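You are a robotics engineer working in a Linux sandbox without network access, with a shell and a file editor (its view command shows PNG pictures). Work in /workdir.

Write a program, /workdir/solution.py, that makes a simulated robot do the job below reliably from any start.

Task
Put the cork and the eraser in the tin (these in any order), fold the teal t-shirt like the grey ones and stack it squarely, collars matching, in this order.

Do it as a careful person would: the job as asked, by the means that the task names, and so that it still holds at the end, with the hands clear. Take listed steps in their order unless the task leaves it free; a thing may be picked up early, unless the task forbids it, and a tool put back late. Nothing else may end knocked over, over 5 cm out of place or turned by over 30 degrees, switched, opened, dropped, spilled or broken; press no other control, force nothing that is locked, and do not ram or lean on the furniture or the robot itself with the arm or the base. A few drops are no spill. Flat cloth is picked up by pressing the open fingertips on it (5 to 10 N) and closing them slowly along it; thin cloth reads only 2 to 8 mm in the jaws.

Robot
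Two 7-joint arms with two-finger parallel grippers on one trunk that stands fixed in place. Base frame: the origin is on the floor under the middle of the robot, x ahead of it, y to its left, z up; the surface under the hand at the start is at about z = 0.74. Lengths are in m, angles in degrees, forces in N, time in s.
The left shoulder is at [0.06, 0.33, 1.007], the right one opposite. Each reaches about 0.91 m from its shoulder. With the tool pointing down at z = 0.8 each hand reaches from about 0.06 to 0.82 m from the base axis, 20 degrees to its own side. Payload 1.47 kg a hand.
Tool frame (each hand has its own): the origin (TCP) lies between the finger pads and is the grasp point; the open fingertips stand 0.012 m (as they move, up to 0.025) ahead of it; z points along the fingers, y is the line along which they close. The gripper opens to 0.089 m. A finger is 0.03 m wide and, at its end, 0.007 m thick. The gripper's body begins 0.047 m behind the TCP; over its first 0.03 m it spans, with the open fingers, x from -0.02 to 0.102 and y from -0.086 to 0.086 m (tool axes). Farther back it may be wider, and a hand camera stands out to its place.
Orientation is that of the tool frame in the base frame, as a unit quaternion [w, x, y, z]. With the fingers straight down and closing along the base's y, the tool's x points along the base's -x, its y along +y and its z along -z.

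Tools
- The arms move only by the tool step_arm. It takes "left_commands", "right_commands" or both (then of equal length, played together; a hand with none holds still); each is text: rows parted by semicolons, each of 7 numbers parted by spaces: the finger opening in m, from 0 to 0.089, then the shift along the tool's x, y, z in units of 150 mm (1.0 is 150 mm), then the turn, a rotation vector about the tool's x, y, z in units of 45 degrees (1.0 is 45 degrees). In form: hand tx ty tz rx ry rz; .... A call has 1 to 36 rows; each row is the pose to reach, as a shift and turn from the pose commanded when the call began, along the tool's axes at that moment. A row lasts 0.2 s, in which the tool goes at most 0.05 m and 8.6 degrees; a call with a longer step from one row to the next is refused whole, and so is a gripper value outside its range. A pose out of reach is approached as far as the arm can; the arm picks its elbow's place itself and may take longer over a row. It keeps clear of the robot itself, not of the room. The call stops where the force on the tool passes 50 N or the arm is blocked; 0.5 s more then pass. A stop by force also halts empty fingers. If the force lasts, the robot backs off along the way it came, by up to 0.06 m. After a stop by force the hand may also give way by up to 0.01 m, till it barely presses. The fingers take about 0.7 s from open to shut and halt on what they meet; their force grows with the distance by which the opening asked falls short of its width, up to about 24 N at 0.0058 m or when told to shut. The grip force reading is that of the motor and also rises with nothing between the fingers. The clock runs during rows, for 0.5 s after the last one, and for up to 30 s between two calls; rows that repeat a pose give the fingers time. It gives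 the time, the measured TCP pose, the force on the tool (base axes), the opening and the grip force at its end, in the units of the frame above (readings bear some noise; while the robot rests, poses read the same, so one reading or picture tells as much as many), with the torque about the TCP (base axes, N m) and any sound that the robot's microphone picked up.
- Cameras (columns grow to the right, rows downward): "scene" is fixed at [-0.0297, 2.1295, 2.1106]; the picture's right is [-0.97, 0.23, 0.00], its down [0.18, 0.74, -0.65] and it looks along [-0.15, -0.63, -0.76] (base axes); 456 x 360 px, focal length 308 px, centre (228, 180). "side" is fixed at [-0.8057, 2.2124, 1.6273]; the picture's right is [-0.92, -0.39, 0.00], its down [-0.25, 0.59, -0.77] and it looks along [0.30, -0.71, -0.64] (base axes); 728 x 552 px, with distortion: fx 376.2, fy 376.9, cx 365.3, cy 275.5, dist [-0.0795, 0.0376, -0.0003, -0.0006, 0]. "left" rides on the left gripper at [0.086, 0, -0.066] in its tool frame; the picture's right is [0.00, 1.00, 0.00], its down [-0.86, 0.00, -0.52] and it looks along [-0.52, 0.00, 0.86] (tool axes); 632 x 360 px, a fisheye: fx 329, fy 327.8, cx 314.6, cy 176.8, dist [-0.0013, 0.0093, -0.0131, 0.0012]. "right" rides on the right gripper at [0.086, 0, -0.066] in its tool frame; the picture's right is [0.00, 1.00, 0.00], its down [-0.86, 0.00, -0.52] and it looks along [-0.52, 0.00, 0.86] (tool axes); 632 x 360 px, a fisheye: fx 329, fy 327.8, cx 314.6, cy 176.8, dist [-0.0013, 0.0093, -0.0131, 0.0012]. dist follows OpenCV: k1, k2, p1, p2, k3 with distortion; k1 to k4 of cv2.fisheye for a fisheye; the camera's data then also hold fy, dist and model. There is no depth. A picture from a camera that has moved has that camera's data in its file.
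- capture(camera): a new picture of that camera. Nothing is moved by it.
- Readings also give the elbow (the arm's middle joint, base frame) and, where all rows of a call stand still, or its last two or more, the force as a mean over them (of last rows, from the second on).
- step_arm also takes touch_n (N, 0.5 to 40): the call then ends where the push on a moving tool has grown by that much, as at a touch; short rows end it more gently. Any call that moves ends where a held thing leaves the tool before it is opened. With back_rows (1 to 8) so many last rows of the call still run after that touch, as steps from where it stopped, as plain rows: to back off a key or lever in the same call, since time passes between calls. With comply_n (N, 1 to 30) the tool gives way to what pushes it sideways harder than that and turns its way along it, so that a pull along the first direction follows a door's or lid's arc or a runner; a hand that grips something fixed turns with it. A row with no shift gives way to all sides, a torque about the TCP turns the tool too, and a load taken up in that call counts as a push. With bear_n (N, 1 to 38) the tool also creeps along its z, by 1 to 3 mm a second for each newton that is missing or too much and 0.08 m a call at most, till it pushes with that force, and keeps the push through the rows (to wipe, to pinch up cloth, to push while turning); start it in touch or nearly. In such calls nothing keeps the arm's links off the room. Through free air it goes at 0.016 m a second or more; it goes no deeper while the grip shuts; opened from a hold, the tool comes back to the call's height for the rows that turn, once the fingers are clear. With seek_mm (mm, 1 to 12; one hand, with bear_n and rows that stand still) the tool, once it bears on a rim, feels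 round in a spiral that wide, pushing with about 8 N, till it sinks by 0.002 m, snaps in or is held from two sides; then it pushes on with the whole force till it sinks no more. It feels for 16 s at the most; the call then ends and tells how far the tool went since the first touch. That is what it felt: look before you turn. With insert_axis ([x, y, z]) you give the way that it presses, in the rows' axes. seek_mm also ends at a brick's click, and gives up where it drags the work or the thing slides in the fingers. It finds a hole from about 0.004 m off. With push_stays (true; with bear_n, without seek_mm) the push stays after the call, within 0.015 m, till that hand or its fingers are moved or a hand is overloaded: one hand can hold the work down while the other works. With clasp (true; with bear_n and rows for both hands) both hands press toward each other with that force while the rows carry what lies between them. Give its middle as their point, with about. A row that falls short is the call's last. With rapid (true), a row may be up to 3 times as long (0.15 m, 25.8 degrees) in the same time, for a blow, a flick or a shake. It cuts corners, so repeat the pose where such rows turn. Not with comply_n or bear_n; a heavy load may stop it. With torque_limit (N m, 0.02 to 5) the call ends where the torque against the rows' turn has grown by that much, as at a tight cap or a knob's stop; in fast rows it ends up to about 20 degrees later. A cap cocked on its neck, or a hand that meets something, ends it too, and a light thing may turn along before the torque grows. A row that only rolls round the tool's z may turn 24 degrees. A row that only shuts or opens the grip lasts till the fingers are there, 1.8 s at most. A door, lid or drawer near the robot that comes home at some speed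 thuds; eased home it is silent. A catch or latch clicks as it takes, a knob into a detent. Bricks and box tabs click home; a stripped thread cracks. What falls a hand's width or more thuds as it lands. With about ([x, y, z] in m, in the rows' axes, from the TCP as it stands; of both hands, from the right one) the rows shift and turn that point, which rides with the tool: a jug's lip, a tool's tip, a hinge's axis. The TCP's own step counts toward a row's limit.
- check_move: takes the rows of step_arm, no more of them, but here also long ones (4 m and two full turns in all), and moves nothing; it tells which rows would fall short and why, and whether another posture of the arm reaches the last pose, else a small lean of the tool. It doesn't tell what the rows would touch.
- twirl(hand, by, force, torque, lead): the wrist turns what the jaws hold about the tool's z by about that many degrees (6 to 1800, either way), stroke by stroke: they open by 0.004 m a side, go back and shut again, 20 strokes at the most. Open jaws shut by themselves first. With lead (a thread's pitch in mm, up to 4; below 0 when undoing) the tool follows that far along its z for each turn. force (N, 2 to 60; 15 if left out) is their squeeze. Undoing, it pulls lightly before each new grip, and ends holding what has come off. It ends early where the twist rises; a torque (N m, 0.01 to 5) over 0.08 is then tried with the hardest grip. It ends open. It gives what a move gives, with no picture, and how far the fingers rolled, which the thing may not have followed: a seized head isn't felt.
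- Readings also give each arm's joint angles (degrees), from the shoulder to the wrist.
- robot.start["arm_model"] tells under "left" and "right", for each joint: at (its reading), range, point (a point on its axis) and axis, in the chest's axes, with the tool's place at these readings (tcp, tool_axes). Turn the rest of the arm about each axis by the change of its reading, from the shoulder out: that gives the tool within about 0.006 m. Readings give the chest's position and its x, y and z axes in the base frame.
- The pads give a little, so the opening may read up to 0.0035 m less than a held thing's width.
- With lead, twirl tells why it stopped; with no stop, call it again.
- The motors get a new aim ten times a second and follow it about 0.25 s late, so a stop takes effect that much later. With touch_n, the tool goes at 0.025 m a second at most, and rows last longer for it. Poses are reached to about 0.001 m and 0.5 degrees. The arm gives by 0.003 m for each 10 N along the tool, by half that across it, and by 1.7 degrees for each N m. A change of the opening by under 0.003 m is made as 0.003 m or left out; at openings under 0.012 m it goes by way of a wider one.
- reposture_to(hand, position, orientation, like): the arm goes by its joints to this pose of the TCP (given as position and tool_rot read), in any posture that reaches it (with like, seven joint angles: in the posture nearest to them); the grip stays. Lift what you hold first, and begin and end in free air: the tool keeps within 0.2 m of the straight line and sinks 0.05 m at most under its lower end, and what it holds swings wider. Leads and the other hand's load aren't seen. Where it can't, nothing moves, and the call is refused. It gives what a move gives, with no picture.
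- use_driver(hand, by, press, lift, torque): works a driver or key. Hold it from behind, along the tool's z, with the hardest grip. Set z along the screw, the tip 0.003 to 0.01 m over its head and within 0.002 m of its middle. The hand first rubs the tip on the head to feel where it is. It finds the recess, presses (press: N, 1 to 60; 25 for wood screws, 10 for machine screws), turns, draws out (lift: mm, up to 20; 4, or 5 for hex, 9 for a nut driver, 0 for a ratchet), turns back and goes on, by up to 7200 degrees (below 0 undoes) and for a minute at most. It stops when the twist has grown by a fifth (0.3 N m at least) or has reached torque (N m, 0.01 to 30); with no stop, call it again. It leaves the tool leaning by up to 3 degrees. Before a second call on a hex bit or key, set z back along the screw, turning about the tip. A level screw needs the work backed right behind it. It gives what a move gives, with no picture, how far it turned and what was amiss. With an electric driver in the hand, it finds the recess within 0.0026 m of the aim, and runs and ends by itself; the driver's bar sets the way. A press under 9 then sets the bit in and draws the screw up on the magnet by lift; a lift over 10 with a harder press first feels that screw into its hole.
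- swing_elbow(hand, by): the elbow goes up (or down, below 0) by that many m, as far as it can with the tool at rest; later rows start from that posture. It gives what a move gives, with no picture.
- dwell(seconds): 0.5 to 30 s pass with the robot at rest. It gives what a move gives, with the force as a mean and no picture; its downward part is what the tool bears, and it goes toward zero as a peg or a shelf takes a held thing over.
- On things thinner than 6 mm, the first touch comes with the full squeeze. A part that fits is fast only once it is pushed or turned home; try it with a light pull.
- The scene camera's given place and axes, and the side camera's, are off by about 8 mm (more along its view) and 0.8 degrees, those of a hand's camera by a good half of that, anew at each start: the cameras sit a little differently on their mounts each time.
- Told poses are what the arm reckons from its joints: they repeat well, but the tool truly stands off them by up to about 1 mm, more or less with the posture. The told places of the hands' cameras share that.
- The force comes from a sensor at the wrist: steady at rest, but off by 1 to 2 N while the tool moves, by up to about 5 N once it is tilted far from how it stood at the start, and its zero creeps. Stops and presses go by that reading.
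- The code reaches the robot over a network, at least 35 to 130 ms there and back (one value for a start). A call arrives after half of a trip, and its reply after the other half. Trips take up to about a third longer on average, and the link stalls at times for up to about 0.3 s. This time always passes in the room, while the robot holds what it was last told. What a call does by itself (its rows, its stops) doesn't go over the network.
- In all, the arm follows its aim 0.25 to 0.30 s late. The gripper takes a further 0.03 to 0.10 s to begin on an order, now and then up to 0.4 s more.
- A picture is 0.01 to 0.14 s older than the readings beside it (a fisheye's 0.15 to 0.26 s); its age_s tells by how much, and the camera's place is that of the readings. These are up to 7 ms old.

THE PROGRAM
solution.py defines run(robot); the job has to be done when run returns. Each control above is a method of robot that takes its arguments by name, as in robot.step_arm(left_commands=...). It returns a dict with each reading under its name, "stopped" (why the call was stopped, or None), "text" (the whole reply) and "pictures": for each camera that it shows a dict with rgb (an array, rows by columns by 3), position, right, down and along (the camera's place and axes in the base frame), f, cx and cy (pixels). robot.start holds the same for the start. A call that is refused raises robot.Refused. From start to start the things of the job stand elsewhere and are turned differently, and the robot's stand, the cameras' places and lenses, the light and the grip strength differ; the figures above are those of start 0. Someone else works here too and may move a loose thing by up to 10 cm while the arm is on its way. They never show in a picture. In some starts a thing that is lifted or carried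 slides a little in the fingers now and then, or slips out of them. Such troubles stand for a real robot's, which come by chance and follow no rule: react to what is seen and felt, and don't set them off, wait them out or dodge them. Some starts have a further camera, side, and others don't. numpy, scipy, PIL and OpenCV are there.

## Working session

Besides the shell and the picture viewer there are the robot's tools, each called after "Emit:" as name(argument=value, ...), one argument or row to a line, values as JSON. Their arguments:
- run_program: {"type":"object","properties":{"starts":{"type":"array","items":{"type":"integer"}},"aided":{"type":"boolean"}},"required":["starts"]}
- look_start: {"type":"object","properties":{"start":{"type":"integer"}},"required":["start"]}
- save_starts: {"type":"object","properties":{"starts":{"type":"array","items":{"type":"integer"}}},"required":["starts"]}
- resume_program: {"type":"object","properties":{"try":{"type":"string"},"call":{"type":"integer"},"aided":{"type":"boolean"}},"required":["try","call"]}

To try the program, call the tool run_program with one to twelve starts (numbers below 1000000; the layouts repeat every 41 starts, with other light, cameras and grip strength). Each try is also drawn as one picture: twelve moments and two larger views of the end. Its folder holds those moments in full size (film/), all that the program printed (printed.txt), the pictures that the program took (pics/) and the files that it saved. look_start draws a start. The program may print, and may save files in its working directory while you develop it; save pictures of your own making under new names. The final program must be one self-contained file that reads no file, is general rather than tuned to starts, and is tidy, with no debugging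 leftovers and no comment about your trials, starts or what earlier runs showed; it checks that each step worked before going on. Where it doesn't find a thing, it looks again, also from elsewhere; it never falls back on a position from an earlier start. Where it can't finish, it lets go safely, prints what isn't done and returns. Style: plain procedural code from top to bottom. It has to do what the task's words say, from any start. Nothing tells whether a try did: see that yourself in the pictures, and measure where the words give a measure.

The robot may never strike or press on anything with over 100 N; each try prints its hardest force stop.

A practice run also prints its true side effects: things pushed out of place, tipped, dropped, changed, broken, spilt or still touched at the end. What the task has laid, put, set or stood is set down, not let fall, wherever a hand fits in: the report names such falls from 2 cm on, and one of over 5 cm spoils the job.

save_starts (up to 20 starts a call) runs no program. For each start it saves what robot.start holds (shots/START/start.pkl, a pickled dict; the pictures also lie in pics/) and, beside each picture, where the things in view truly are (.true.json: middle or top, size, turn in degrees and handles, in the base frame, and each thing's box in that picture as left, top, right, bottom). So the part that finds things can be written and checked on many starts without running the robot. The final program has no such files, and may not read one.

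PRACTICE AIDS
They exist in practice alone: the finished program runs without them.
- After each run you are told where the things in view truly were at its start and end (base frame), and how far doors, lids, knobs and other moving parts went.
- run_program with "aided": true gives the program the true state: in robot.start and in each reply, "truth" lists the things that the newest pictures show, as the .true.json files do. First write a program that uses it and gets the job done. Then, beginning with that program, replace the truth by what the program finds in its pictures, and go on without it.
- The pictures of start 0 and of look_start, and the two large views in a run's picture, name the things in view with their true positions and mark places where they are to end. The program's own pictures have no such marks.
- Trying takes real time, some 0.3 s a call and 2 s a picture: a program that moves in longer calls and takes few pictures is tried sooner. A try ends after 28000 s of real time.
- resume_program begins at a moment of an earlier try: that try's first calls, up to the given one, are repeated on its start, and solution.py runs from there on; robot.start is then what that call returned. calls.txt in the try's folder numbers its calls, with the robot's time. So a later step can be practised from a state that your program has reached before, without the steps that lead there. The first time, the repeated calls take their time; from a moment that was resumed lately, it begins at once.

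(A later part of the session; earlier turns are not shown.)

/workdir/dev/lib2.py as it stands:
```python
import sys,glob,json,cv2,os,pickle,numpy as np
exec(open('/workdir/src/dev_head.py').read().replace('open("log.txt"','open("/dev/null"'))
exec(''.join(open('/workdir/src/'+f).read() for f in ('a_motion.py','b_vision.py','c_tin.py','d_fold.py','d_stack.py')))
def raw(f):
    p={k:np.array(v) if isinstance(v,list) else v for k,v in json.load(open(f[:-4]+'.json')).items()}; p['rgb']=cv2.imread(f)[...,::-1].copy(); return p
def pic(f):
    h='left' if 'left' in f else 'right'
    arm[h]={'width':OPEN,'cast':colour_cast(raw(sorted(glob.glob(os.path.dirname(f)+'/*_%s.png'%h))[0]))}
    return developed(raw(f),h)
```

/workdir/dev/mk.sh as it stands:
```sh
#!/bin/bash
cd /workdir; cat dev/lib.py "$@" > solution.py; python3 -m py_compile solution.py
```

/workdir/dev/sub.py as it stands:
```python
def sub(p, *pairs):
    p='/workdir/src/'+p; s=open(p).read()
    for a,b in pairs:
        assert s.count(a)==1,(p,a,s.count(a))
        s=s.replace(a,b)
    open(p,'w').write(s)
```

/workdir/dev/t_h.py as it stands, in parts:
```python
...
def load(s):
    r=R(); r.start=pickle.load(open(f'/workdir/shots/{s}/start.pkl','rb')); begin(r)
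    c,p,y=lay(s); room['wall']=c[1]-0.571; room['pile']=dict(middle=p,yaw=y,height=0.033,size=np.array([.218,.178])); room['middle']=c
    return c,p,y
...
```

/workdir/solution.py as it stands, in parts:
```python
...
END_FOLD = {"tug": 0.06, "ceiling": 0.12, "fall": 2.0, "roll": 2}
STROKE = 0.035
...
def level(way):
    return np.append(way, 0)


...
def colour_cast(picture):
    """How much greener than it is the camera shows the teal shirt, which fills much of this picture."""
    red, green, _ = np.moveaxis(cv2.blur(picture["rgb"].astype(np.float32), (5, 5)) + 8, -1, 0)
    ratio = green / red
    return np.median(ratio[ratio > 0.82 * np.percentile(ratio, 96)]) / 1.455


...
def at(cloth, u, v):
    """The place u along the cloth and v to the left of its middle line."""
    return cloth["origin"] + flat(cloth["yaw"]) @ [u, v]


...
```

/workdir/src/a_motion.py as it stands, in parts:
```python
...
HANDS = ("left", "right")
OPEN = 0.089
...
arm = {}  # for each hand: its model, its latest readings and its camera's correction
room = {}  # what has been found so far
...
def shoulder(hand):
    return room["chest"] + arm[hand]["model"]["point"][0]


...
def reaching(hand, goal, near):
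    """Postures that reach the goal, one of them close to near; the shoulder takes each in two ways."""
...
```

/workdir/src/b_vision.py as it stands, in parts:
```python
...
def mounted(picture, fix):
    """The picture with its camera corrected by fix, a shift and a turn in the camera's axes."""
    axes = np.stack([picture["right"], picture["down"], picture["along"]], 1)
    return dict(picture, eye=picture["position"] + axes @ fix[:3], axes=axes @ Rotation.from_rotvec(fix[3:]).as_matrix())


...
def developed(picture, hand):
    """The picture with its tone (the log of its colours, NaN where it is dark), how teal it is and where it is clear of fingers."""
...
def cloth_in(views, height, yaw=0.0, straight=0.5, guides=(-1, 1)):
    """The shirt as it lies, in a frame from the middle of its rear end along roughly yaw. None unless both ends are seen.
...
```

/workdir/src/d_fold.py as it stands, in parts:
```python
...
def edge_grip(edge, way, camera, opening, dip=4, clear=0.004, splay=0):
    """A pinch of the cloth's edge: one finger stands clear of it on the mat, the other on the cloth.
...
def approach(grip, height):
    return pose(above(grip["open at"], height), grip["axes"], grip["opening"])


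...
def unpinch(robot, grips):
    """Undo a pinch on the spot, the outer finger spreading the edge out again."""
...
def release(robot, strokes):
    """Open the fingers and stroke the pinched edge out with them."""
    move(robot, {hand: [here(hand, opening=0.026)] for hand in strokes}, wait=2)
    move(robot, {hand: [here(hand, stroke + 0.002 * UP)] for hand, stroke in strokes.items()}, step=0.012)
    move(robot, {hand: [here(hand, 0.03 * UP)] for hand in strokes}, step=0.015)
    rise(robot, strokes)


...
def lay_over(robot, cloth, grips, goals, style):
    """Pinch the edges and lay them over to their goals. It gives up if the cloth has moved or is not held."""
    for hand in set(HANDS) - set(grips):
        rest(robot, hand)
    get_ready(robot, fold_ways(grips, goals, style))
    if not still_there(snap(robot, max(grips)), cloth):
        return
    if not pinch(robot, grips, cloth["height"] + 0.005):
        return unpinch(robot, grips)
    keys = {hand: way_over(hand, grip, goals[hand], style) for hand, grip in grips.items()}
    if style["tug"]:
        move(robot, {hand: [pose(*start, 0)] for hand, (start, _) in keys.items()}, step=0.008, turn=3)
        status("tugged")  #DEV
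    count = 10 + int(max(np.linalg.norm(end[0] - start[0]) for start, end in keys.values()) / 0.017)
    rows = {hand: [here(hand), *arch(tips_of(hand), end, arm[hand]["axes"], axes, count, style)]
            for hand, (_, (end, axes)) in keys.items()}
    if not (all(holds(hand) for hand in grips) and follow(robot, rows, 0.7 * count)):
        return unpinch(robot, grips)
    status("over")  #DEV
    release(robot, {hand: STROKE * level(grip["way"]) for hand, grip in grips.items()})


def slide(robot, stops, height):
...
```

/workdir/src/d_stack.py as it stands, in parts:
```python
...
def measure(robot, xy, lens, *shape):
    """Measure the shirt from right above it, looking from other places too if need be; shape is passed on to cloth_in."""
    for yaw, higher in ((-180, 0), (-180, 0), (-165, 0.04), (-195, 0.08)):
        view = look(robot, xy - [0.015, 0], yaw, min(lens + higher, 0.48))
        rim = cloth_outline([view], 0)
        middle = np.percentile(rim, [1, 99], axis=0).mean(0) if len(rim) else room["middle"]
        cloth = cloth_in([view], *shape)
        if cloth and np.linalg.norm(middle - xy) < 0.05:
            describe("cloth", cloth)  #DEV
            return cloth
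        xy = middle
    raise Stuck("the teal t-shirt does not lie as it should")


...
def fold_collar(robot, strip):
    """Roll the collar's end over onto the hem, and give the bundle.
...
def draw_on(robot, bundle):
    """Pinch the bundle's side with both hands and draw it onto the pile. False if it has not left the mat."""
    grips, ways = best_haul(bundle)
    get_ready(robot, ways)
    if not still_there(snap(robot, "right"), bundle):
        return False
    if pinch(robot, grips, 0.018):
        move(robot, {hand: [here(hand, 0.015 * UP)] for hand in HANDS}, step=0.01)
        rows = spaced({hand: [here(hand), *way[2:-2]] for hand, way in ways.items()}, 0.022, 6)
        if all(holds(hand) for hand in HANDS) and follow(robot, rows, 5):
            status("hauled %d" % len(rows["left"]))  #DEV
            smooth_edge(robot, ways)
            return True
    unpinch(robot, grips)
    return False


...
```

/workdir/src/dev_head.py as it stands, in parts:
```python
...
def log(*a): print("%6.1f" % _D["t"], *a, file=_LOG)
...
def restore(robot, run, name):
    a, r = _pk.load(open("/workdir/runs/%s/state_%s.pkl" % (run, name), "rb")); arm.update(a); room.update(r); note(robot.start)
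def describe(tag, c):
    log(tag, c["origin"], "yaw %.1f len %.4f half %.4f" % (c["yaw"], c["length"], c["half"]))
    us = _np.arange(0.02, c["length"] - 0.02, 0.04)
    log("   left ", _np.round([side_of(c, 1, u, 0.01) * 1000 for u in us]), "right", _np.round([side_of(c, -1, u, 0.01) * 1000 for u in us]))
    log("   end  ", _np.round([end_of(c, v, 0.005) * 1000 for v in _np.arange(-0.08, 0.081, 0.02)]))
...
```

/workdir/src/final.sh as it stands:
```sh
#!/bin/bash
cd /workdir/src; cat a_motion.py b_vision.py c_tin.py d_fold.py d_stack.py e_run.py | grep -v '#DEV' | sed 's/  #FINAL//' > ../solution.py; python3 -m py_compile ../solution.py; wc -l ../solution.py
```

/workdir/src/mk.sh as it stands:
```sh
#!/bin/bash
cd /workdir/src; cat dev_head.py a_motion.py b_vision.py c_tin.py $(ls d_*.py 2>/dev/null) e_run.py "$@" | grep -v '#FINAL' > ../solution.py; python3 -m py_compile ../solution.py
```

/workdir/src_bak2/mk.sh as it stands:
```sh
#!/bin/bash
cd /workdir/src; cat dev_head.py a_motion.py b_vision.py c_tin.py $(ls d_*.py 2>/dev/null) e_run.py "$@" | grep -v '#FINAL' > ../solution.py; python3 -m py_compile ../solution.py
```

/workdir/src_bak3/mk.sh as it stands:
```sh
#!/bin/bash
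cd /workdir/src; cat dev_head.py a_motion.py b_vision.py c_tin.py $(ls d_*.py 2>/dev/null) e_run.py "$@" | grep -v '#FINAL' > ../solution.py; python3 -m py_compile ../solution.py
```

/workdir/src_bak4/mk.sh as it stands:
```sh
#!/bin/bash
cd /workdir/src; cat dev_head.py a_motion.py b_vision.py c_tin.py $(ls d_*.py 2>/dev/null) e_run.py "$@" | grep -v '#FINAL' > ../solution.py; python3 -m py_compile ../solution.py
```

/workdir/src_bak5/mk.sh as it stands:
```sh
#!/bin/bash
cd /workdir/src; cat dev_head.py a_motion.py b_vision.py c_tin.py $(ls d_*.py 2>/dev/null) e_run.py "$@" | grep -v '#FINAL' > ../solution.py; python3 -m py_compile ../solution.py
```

```bash
cd /workdir; cat > src/x15.py <<'E'


def run(robot):
    restore(robot, "075_start456618", "strip")
    for h in HANDS: arm[h]["asked"] = OPEN if h == "right" else 0.04
    f = "/workdir/runs/074_start456618/pics/158_right.png"
    import json
    p = {k: np.array(v) if isinstance(v, list) else v for k, v in json.load(open(f[:-4] + ".json")).items()}
    p["rgb"] = cv2.imread(f)[..., ::-1].copy()
    strip = cloth_in([mounted(developed(p, "right"), arm["right"]["fix"])], 0.004, 0); describe("strip", strip)
    global reposture
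    _r = reposture
    def reposture(robot, hand, goal, joints, splits=2):
        ok = _r(robot, hand, goal, joints, splits); log("reposture", hand, ok, goal[0], arm[hand]["place"], joints, arm[hand]["joints"]); return ok
    try:
        fold_collar(robot, strip)
    except Exception:
        import traceback; log("!! " + traceback.format_exc())
E
src/mk.sh x15.py; grep " cloth " runs/075_start156135/log.txt
```

```text
  84.9 cloth [0.3373 0.0199] yaw 0.2 len 0.4489 half 0.1659
 123.1 cloth [ 0.3363 -0.0181] yaw -0.3 len 0.4461 half 0.1243
 144.7 cloth [ 0.3358 -0.0212] yaw 0.6 len 0.4464 half 0.1254
 184.2 cloth [0.3345 0.014 ] yaw 1.0 len 0.4456 half 0.0879
 205.1 cloth [0.2762 0.0143] yaw 0.4 len 0.4427 half 0.0878
 241.4 cloth [0.5276 0.0178] yaw 179.7 len 0.2204 half 0.0870
 278.2 cloth [ 0.4584 -0.0472] yaw -21.4 len 0.2188 half 0.0867
```

Emit:
resume_program(
  try="074_start456618",
  call=130,
)

```text
start 456618: the program ran to its end; ended at 272 s after 17 calls; force stops 0; side effects: none; picture: runs/078_start456618/film.png
truly, at the start (base frame, m): cork middle [0.355, -0.184, 0.757], turned -100.0 degrees; tin top [0.757, -0.277, 0.744], turned -104.0 degrees; eraser middle [0.3, 0.3, 0.748], turned -71.0 degrees; teal t-shirt middle [0.521, 0.07, 0.742], its own corners (two of the hem, then the upper outer ends) [[0.29, -0.096, 0.742], [0.289, 0.237, 0.742], [0.636, 0.323, 0.743], [0.636, -0.182, 0.743]], the middle of its top edge [0.724, 0.07, 0.742], 100% lying open; folded grey t-shirt middle [0.465, -0.333, 0.771], turned -91.0 degrees; folded grey t-shirt middle [0.475, -0.331, 0.75], turned -94.0 degrees; palette middle [0.393, 0.433, 0.749], turned -90.0 degrees; thimble cup middle [0.32, 0.431, 0.753], turned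 -90.0 degrees; model cradle middle [0.486, 0.46, 0.747], turned -90.0 degrees; wooden painting handle middle [0.398, 0.503, 0.768], turned -90.0 degrees; thimble cup middle [0.32, 0.493, 0.753], turned -90.0 degrees; coal store middle [0.582, 0.49, 0.774], turned -90.0 degrees; tin middle [0.757, -0.277, 0.75], turned -104.0 degrees
truly, at the end (base frame, m): cork middle [0.75, -0.306, 0.761], turned -123.0 degrees; tin top [0.757, -0.277, 0.744], turned -104.0 degrees; eraser middle [0.768, -0.24, 0.752], turned -173.0 degrees; teal t-shirt middle [0.43, 0.067, 0.754], its own corners (two of the hem, then the upper outer ends) [[0.34, 0.043, 0.756], [0.344, 0.084, 0.756], [0.401, 0.043, 0.77], [0.403, 0.016, 0.764]], the middle of its top edge [0.321, 0.062, 0.742], 27% lying open; drip tray middle [0.315, 0.629, 0.746], turned -90.0 degrees; purple brush middle [0.374, 0.616, 0.756], turned 1.0 degrees; thimble cup middle [0.32, 0.493, 0.753], turned -90.0 degrees; wooden painting handle middle [0.398, 0.503, 0.768], turned -90.0 degrees; thimble cup middle [0.32, 0.431, 0.753], turned -90.0 degrees; red round brush middle [0.332, 0.822, 0.756], turned 1.0 degrees; red round brush middle [0.374, 0.822, 0.756], turned 1.0 degrees; palette middle [0.393, 0.433, 0.749], turned -90.0 degrees; model cradle middle [0.486, 0.46, 0.747], turned -90.0 degrees
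```

```bash
cd /workdir; cut -c1-260 runs/078_start456618/log.txt | head -40
```

```text
 230.9 strip [0.2765 0.066 ] yaw 2.0 len 0.4447 half 0.0892
 230.9    left  [88. 89. 89. 90. 90. 90. 90. 89. 89. 88. 88.] right [86. 88. 89. 90. 90. 89. 89. 88. 89. 88. 87.]
 230.9    end   [432. 444. 436. 431. 432. 436. 446. 438. 430.]
 230.9 plan ['left', 'right'] 0.98 gap 0.086 wall 0.109 faults 0.00 0.98
 230.9 swing right 0.00 low 0.121 0.104 0.104 wall 0.106 stray 0.031 2
 234.3 reposture right True [0.7023 0.0098 0.864 ] [0.7027 0.0097 0.8635] [ 48.7059  64.8391 -52.8559  51.2774  54.2041  74.9075  95.767 ] [ 48.2  64.8 -52.   50.8  53.6  74.9  96.1]
 234.3 swing left 0.00 low 0.121 0.104 0.104 wall 0.629 stray 0.147 2
 238.2 reposture left True [0.6954 0.1522 0.864 ] [0.6957 0.152  0.8634] [  6.9102  44.7863   9.3411  69.7706   2.1169  66.556  104.9897] [  8.3  44.6   7.1  70.    3.7  66.3 104. ]
 238.2 picture v01
 238.2 still there? 300 [0.0018 0.0026 0.0031]
 240.2 !! right hand out of reach, approached as far as the arm can: row 2 (row 2: the arm is stretched; short by 0.007 m and 1.0 degrees)
 243.7 pressed | l tip=[0.6959 0.1481 0.0046] F=[-0.6  1.1  6.3] w=0.0408 | r tip=[0.7024 0.013  0.0042] F=[ 0.4 -0.6  5.1] w=0.0405
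 246.3 pinched | l tip=[0.6767 0.1461 0.0058] F=[1.3 0.3 5.4] w=0.0045 | r tip=[0.6845 0.0134 0.0047] F=[1.2 0.  5.9] w=0.0063
 249.4 tugged | l tip=[0.7317 0.151  0.0088] F=[-0.1 -0.9  0.7] w=0.0045 | r tip=[0.7425 0.0141 0.008 ] F=[-1.2  0.7  0.9] w=0.0033
 256.4 over | l tip=[0.3568 0.1408 0.025 ] F=[ 0.2 -0.4  0.9] w=0.0039 | r tip=[0.3563 0.0045 0.0244] F=[-0.2 -0.1  1.1] w=0.0033
 262.3 swing left 0.00 low 0.121 0.121 0.121 wall 0.628 stray 0.118 2
 266.5 reposture left True [0.25 0.62 1.08] [0.2493 0.6203 1.0797] [-56.2068 -25.5337  -0.4055 122.9024  -0.1763  82.6309 -56.5424] [-53.7 -25.5  -2.6 122.9  -0.9  82.7 -56. ]
 266.5 plan ['right'] 0.00 gap 0.214 wall 0.096 faults 0.00 0.00
 266.5 swing right 0.00 low 0.121 0.101 0.121 wall 0.096 stray 0.025 2
 269.8 reposture right True [0.3817 0.0716 0.9996] [0.3819 0.0719 0.9985] [107.4727  -4.0959 -45.8292 121.36   -38.9206  52.2728  83.2469] [110.8  -4.  -49.1 121.1 -38.7  52.5  83.3]
 271.8 picture v02
 271.8 cloth [0.5306 0.0735] yaw 182.4 len 0.2246 half 0.0898
 271.8    left  [90. 90. 91. 90. 87.] right [92. 90. 90. 90. 92.]
 271.8    end   [208. 211. 219. 209. 209. 215. 226. 217. 207.]
```

```bash
cd /workdir/dev; grep -n -A34 "^def fold_collar" ../src/d_stack.py | head -40; cat > t_m4.py <<'E'
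exec(open('lib2.py').read())
a,r=pickle.load(open('/workdir/runs/075_start456618/state_strip.pkl','rb')); arm.update(a); room.update(r)
for y in (0.08,0.07,0.02,-0.03,-0.04):
  for x in (0.724,0.72,0.715):
    o=[]
    for hand,sign in zip(HANDS,(1,-1)):
        e=np.array([x-0.006,y+sign*0.068]); o.append('| %s d=%.3f'%(hand,np.linalg.norm(e-shoulder(hand)[:2])))
        for splay in (8,11,14):
            g=edge_grip(e,np.array([-1.,0]),np.array([0,sign*1.]),0.04,3,0.004,splay)
            J=[]
            for h in (0.04,0.005):
                q=reaching(hand,approach(g,h),arm[hand]['joints']); J.append(q[:,3].max() if len(q) else 0)
            o.append('%3.0f'%min(J))
    print(y,x,*o)
E
python3 t_m4.py
```

```text
66:def fold_collar(robot, strip):
67-    """Roll the collar's end over onto the hem, and give the bundle.
68-
69-    The strip is slid into reach for the pinch, and drawn out again so that the hem clears the table's edge and the trunk.
70-    """
71-    full, tug = strip["length"], END_FOLD["tug"]
72-    for _ in range(5):
73-        along, left = flat(strip["yaw"]).T
74-        collar = at(strip, strip["length"], 0)[0]
75-        if collar > 0.724:
76-            start = at(strip, 0.11, 0)
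77-            strip["origin"] = at(strip, 0.719 - collar, 0)
78-            slide(robot, [(start, 0), (at(strip, 0.11, 0), 0)], 0.008)
79-        else:
80-            crease = strip["length"] - 0.525 * full
81-            middle = (side_of(strip, 1, full - 0.05) - side_of(strip, -1, full - 0.05)) / 2
82-            grips, goals = {}, {}
83-            for hand, sign in zip(HANDS, (1, -1)):
84-                u = end_of(strip, middle + sign * 0.068) - 0.002
85-                grips[hand] = edge_grip(at(strip, u, middle + sign * 0.068), -along, sign * left, 0.04, 3, 0.004, 8)
86-                goals[hand] = above(at(strip, 2 * crease - u + tug, sign * 0.068 + 0.003), 0.026)
87-            lay_over(robot, strip, grips, goals, END_FOLD)
88-            cloth = measure(robot, at(strip, 0.1 + tug, 0), 0.36, 0.015, strip["yaw"] + 180, 0.8)
89-            if cloth["length"] < 0.6 * full:
90-                return cloth
91-        strip = measure_again(robot, strip, (-1, 1))
92-        if strip["length"] < full - 0.03:
93-            break
94-    raise Stuck("the t-shirt does not fold in half")
95-
96-
97-def fold(robot):
98-    width = room["pile"]["size"][1] - 0.002
99-    shirt = measure(robot, middle_of(room["shirt"]), 0.44, 0.0025, room["shirt"]["yaw"])
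100-    room["hem"] = shirt["origin"][0]
0.08 0.724 | left d=0.683  69  70  72 | right d=0.742  26  39  45
0.08 0.72 | left d=0.679  71  72  73 | right d=0.738  35  43  48
0.08 0.715 | left d=0.674  73  74  75 | right d=0.734  41  47  52
0.07 0.724 | left d=0.686  68  69  71 | right d=0.737  36  43  48
0.07 0.72 | left d=0.682  70  71  73 | right d=0.734  41  47  51
0.07 0.715 | left d=0.677  72  73  75 | right d=0.729  46  50  54
0.02 0.724 | left d=0.701  61  64  66 | right d=0.716  54  57  60
0.02 0.72 | left d=0.698  63  66  68 | right d=0.712  56  59  62
0.02 0.715 | left d=0.693  66  68  70 | right d=0.708  59  62  64
-0.03 0.724 | left d=0.720  51  55  58 | right d=0.698  63  65  67
-0.03 0.72 | left d=0.716  54  57  60 | right d=0.694  65  67  69
-0.03 0.715 | left d=0.712  57  60  63 | right d=0.689  67  69  71
-0.04 0.724 | left d=0.724  48  53  56 | right d=0.695  64  66  68
-0.04 0.72 | left d=0.721  51  55  58 | right d=0.691  66  68  70
-0.04 0.715 | left d=0.716  54  58  61 | right d=0.686  69  70  72
```

```bash
cd /workdir/dev; sed -n '/^def lay_over/,/^def slide/p' ../src/d_fold.py | tail -9; python3 - <<'E'
from sub import sub
sub('d_stack.py',
('''    The strip is slid into reach for the pinch, and drawn out again so that the hem clears the table's edge and the trunk.
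    """
    full, tug = strip["length"], END_FOLD["tug"]
    for _ in range(5):
''','''    The strip is slid into reach for the pinch, and drawn out again so that the hem clears the table's edge and the trunk.
    A hand that has far to reach leans toward its shoulder.
    """
    full, tug, reach = strip["length"], END_FOLD["tug"], 0.72
    for _ in range(8):
'''),
('collar > 0.724','collar > reach'),
('0.719 - collar','reach - 0.005 - collar'),
('''                grips[hand] = edge_grip(at(strip, u, middle + sign * 0.068), -along, sign * left, 0.04, 3, 0.004, 8)
''','''                edge = at(strip, u, middle + sign * 0.068)
                splay = np.interp(np.linalg.norm(edge - shoulder(hand)[:2]), [0.715, 0.735], [8, 14])
                grips[hand] = edge_grip(edge, -along, sign * left, 0.04, 3, 0.004, splay)
'''),
('''            lay_over(robot, strip, grips, goals, END_FOLD)
            cloth = measure(robot, at(strip, 0.1 + tug, 0), 0.36, 0.015, strip["yaw"] + 180, 0.8)
            if cloth["length"] < 0.6 * full:
                return cloth
''','''            if lay_over(robot, strip, grips, goals, END_FOLD):
                cloth = measure(robot, at(strip, 0.1 + tug, 0), 0.36, 0.015, strip["yaw"] + 180, 0.8)
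                if cloth["length"] < 0.6 * full:
                    return cloth
            reach = max(reach - 0.008, 0.704)
'''),
('((-180, 0), (-180, 0), (-165, 0.04), (-195, 0.08))','((-180, 0), (-180, 0), (-165, 0.05), (-195, 0.1), (-180, 0.14))'))
sub('d_fold.py',
('''It gives up if the cloth has moved or is not held."""''','''False if it gives up, as the cloth has moved or is not held."""'''),
('''cloth):
        return
''','''cloth):
        return False
'''),
('''cloth["height"] + 0.005):
        return unpinch(robot, grips)
''','''cloth["height"] + 0.005):
        unpinch(robot, grips)
        return False
'''),
('''0.7 * count)):
        return unpinch(robot, grips)
''','''0.7 * count)):
        unpinch(robot, grips)
        return False
'''),
('''    release(robot, {hand: STROKE * level(grip["way"]) for hand, grip in grips.items()})
''','''    release(robot, {hand: STROKE * level(grip["way"]) for hand, grip in grips.items()})
    return True
'''))
E
../src/final.sh; awk 'length>128' ../solution.py; ../src/mk.sh
cat > t_m5.py <<'E'
exec(open('lib2.py').read())
seen=pickle.load(open('firsts.pkl','rb')); R=[];K=[]
for k,f in seen.items():
    p=raw(f); g=p['rgb'][...,1].astype(np.float32); h=np.abs(g-cv2.GaussianBlur(g,(0,0),1.0)); loc=cv2.blur(h,(15,15)); m=cv2.blur(g,(15,15))
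    noise=np.percentile((loc/m)[(m>50)&(m<240)],10)
    gr=np.hypot(*np.gradient(cv2.GaussianBlur(g,(0,0),0.5)))/m
    R.append((noise,np.percentile(gr[200:],99.7),np.median(g),np.log(colour_cast(p)),np.log(np.median(p['rgb'][...,2]+8.)/np.median(g+8)))); K.append(k)
R=np.array(R); print(np.percentile(R,[0,1,5,50,95,99,100],axis=0))
ran={d.split('start')[1] for d in glob.glob('/workdir/runs/0[4-9]*')}
for c,n in enumerate(('noise','sharp','bright','cast','blue')):
    o=[i for i in np.argsort(R[:,c]) if K[i][1]=='ight.png']
    print(n,[(K[i][0]+'*'*(K[i][0] in ran),round(R[i,c],3)) for i in o[:3]+o[-3:]])
E
python3 t_m5.py
```

```text
    rows = {hand: [here(hand), *arch(tips_of(hand), end, arm[hand]["axes"], axes, count, style)]
            for hand, (_, (end, axes)) in keys.items()}
    if not (all(holds(hand) for hand in grips) and follow(robot, rows, 0.7 * count)):
        return unpinch(robot, grips)
    status("over")  #DEV
    release(robot, {hand: STROKE * level(grip["way"]) for hand, grip in grips.items()})


def slide(robot, stops, height):
1340 ../solution.py
    """The picture with its tone (the log of its colours, NaN where it is dark), how teal it is and where it is clear of fingers."""
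[[  0.0025   0.4595  71.      -0.143   -0.2487]
 [  0.0027   0.4728  89.34    -0.0819  -0.2173]
 [  0.0032   0.5079  97.      -0.0525  -0.2015]
 [  0.0055   0.6445 119.       0.0009  -0.1528]
 [  0.0106   0.7872 143.65     0.063   -0.101 ]
 [  0.0122   0.8381 156.32     0.0928  -0.069 ]
 [  0.0146   0.9003 253.       0.1879  -0.0473]]
noise [('700081', 0.003), ('700089', 0.003), ('700098', 0.003), ('700095', 0.012), ('700065', 0.012), ('700070', 0.013)]
sharp [('33', 0.459), ('18', 0.465), ('40', 0.471), ('6184*', 0.841), ('700012', 0.842), ('622484*', 0.851)]
bright [('4', 90.0), ('700084', 91.0), ('700056', 92.0), ('6161*', 155.0), ('6183*', 155.0), ('414149*', 253.0)]
cast [('31', -0.137), ('6184*', -0.106), ('414149*', -0.085), ('700010', 0.082), ('174940*', 0.097), ('624766*', 0.188)]
blue [('700021', -0.249), ('700094', -0.227), ('700054', -0.226), ('700001', -0.076), ('174940*', -0.068), ('624766*', -0.063)]
```

```bash
cd /workdir/dev; python3 - <<'E'
from sub import sub
sub('b_vision.py',('''"""The picture with its tone (the log of its colours, NaN where it is dark), how teal it is and where it is clear of fingers."""''','''"""The picture with its tone (the log of its colours; NaN where dark), how teal it is and where no finger hides it."""'''))
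E
../src/mk.sh; cat fin.py | tail -22 | cut -c1-220; python3 fin.py 074 "150034:0.533,-0.335,-65 467272:0.495,-0.34,-89 217899:0.45,-0.418,-91 813252:0.5,-0.368,-89 813263:0.42,-0.388,-82 786201:0.344,-0.376,-90 886193:0.4,-0.467,-82 432523:0.398,-0.367,-93 561581:0.386,-0.371,-93"
```

```text
# judge final-build runs from their saved pictures: python3 fin.py RUN "start:x,y,yaw ..."
import sys,glob,json,cv2,numpy as np
exec(open('/workdir/solution.py').read())
exec(open('/workdir/dev/lib2.py').read())
def pic_old(f):
    p={k:np.array(v) if isinstance(v,list) else v for k,v in json.load(open(f[:-4]+'.json')).items()}; p['rgb']=cv2.imread(f)[...,::-1].copy(); return developed(p)
tiles=[]
for item in sys.argv[2].split():
    s,t=item.split(':'); x,y,yaw=map(float,t.split(',')); yaw+=90; mid=np.array([x,y])
    d='/workdir/runs/%s_start%s/pics/'%(sys.argv[1],s); fs=sorted(glob.glob(d+'*_right.png')+glob.glob(d+'*_left.png')); cam=fs[-1].split('_')[-1]; fs=[f for f in fs if f.endswith(cam)]
    P=[pic(f) for f in fs[:4]]; p=P[0]
    ax=np.stack([p['right'],p['down'],p['along']],1)@np.linalg.inv(np.array([[0,1,0],[-0.857,0,-0.515],[-0.515,0,0.857]]).T)
    fix=calibrate(P,p['position']-ax@CAMERA,ax); v=mounted(pic(fs[-1]),fix)
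    c=cloth_in([v],0.057,yaw,0.8); rim=(cloth_outline([v],0.057)-mid)@flat(yaw)
    e=1000*np.array([rim[:,0].max()-0.1145,-rim[:,0].min()-0.1145,rim[:,1].max()-0.0945,-rim[:,1].min()-0.0945])
    print(s,'size %.0f x %.0f'%(1000*c['length'],2000*c['half']),'box %.0f x %.0f'%tuple(1000*np.ptp(rim,axis=0)),'off',np.round(1000*(middle_of(c)-mid)@flat(yaw)),'yaw %.1f'%wrap(c['yaw']-yaw),'beyond the pile (collar, 
    st=np.arange(-140,140)*0.001; xy=mid+np.stack(np.meshgrid(-st,-st[15:-15],indexing='ij'),-1)@flat(yaw).T
    px=project(v,np.dstack([xy,np.full(xy.shape[:2],TABLE+0.057)])).astype(np.float32)
    im=np.ascontiguousarray(cv2.remap(v['rgb'],px[...,0],px[...,1],cv2.INTER_CUBIC)); im=cv2.convertScaleAbs(im,alpha=1.3)
    cv2.rectangle(im,(125-94,140-114),(125+94,140+114),(255,0,0),1); cv2.putText(im,s,(2,12),0,0.45,(255,255,0),1); tiles.append(im)
while len(tiles)%6: tiles.append(tiles[0]*0)
cv2.imwrite('/workdir/dev/m.jpg',np.vstack([np.hstack(tiles[i:i+6]) for i in range(0,len(tiles),6)])[...,::-1])
150034 size 223 x 183 box 226 x 194 off [0. 1.] yaw 0.7 beyond the pile (collar, fold, left, right) [-2. -1.  3.  2.] 29 pictures
467272 size 220 x 182 box 224 x 193 off [ 2. -1.] yaw 1.4 beyond the pile (collar, fold, left, right) [-1. -4.  2.  2.] 28 pictures
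217899 size 221 x 181 box 227 x 193 off [ 1. -2.] yaw 2.4 beyond the pile (collar, fold, left, right) [-0. -2.  2.  2.] 29 pictures
813252 size 222 x 185 box 223 x 194 off [3. 5.] yaw 0.5 beyond the pile (collar, fold, left, right) [ 0. -6.  5. -0.] 29 pictures
813263 size 221 x 188 box 226 x 199 off [ 5. -0.] yaw 2.8 beyond the pile (collar, fold, left, right) [ 2. -5.  5.  5.] 29 pictures
786201 size 213 x 196 box 217 x 217 off [-2.  6.] yaw 1.8 beyond the pile (collar, fold, left, right) [-7. -4. 18. 10.] 28 pictures
886193 size 221 x 189 box 223 x 204 off [ 2. -3.] yaw -0.3 beyond the pile (collar, fold, left, right) [-1. -5.  7.  8.] 29 pictures
432523 size 221 x 181 box 228 x 192 off [3. 2.] yaw -2.2 beyond the pile (collar, fold, left, right) [ 2. -3. -1.  4.] 29 pictures
561581 size 220 x 186 box 223 x 198 off [2. 2.] yaw 0.9 beyond the pile (collar, fold, left, right) [-1. -5. 10. -1.] 29 pictures
```

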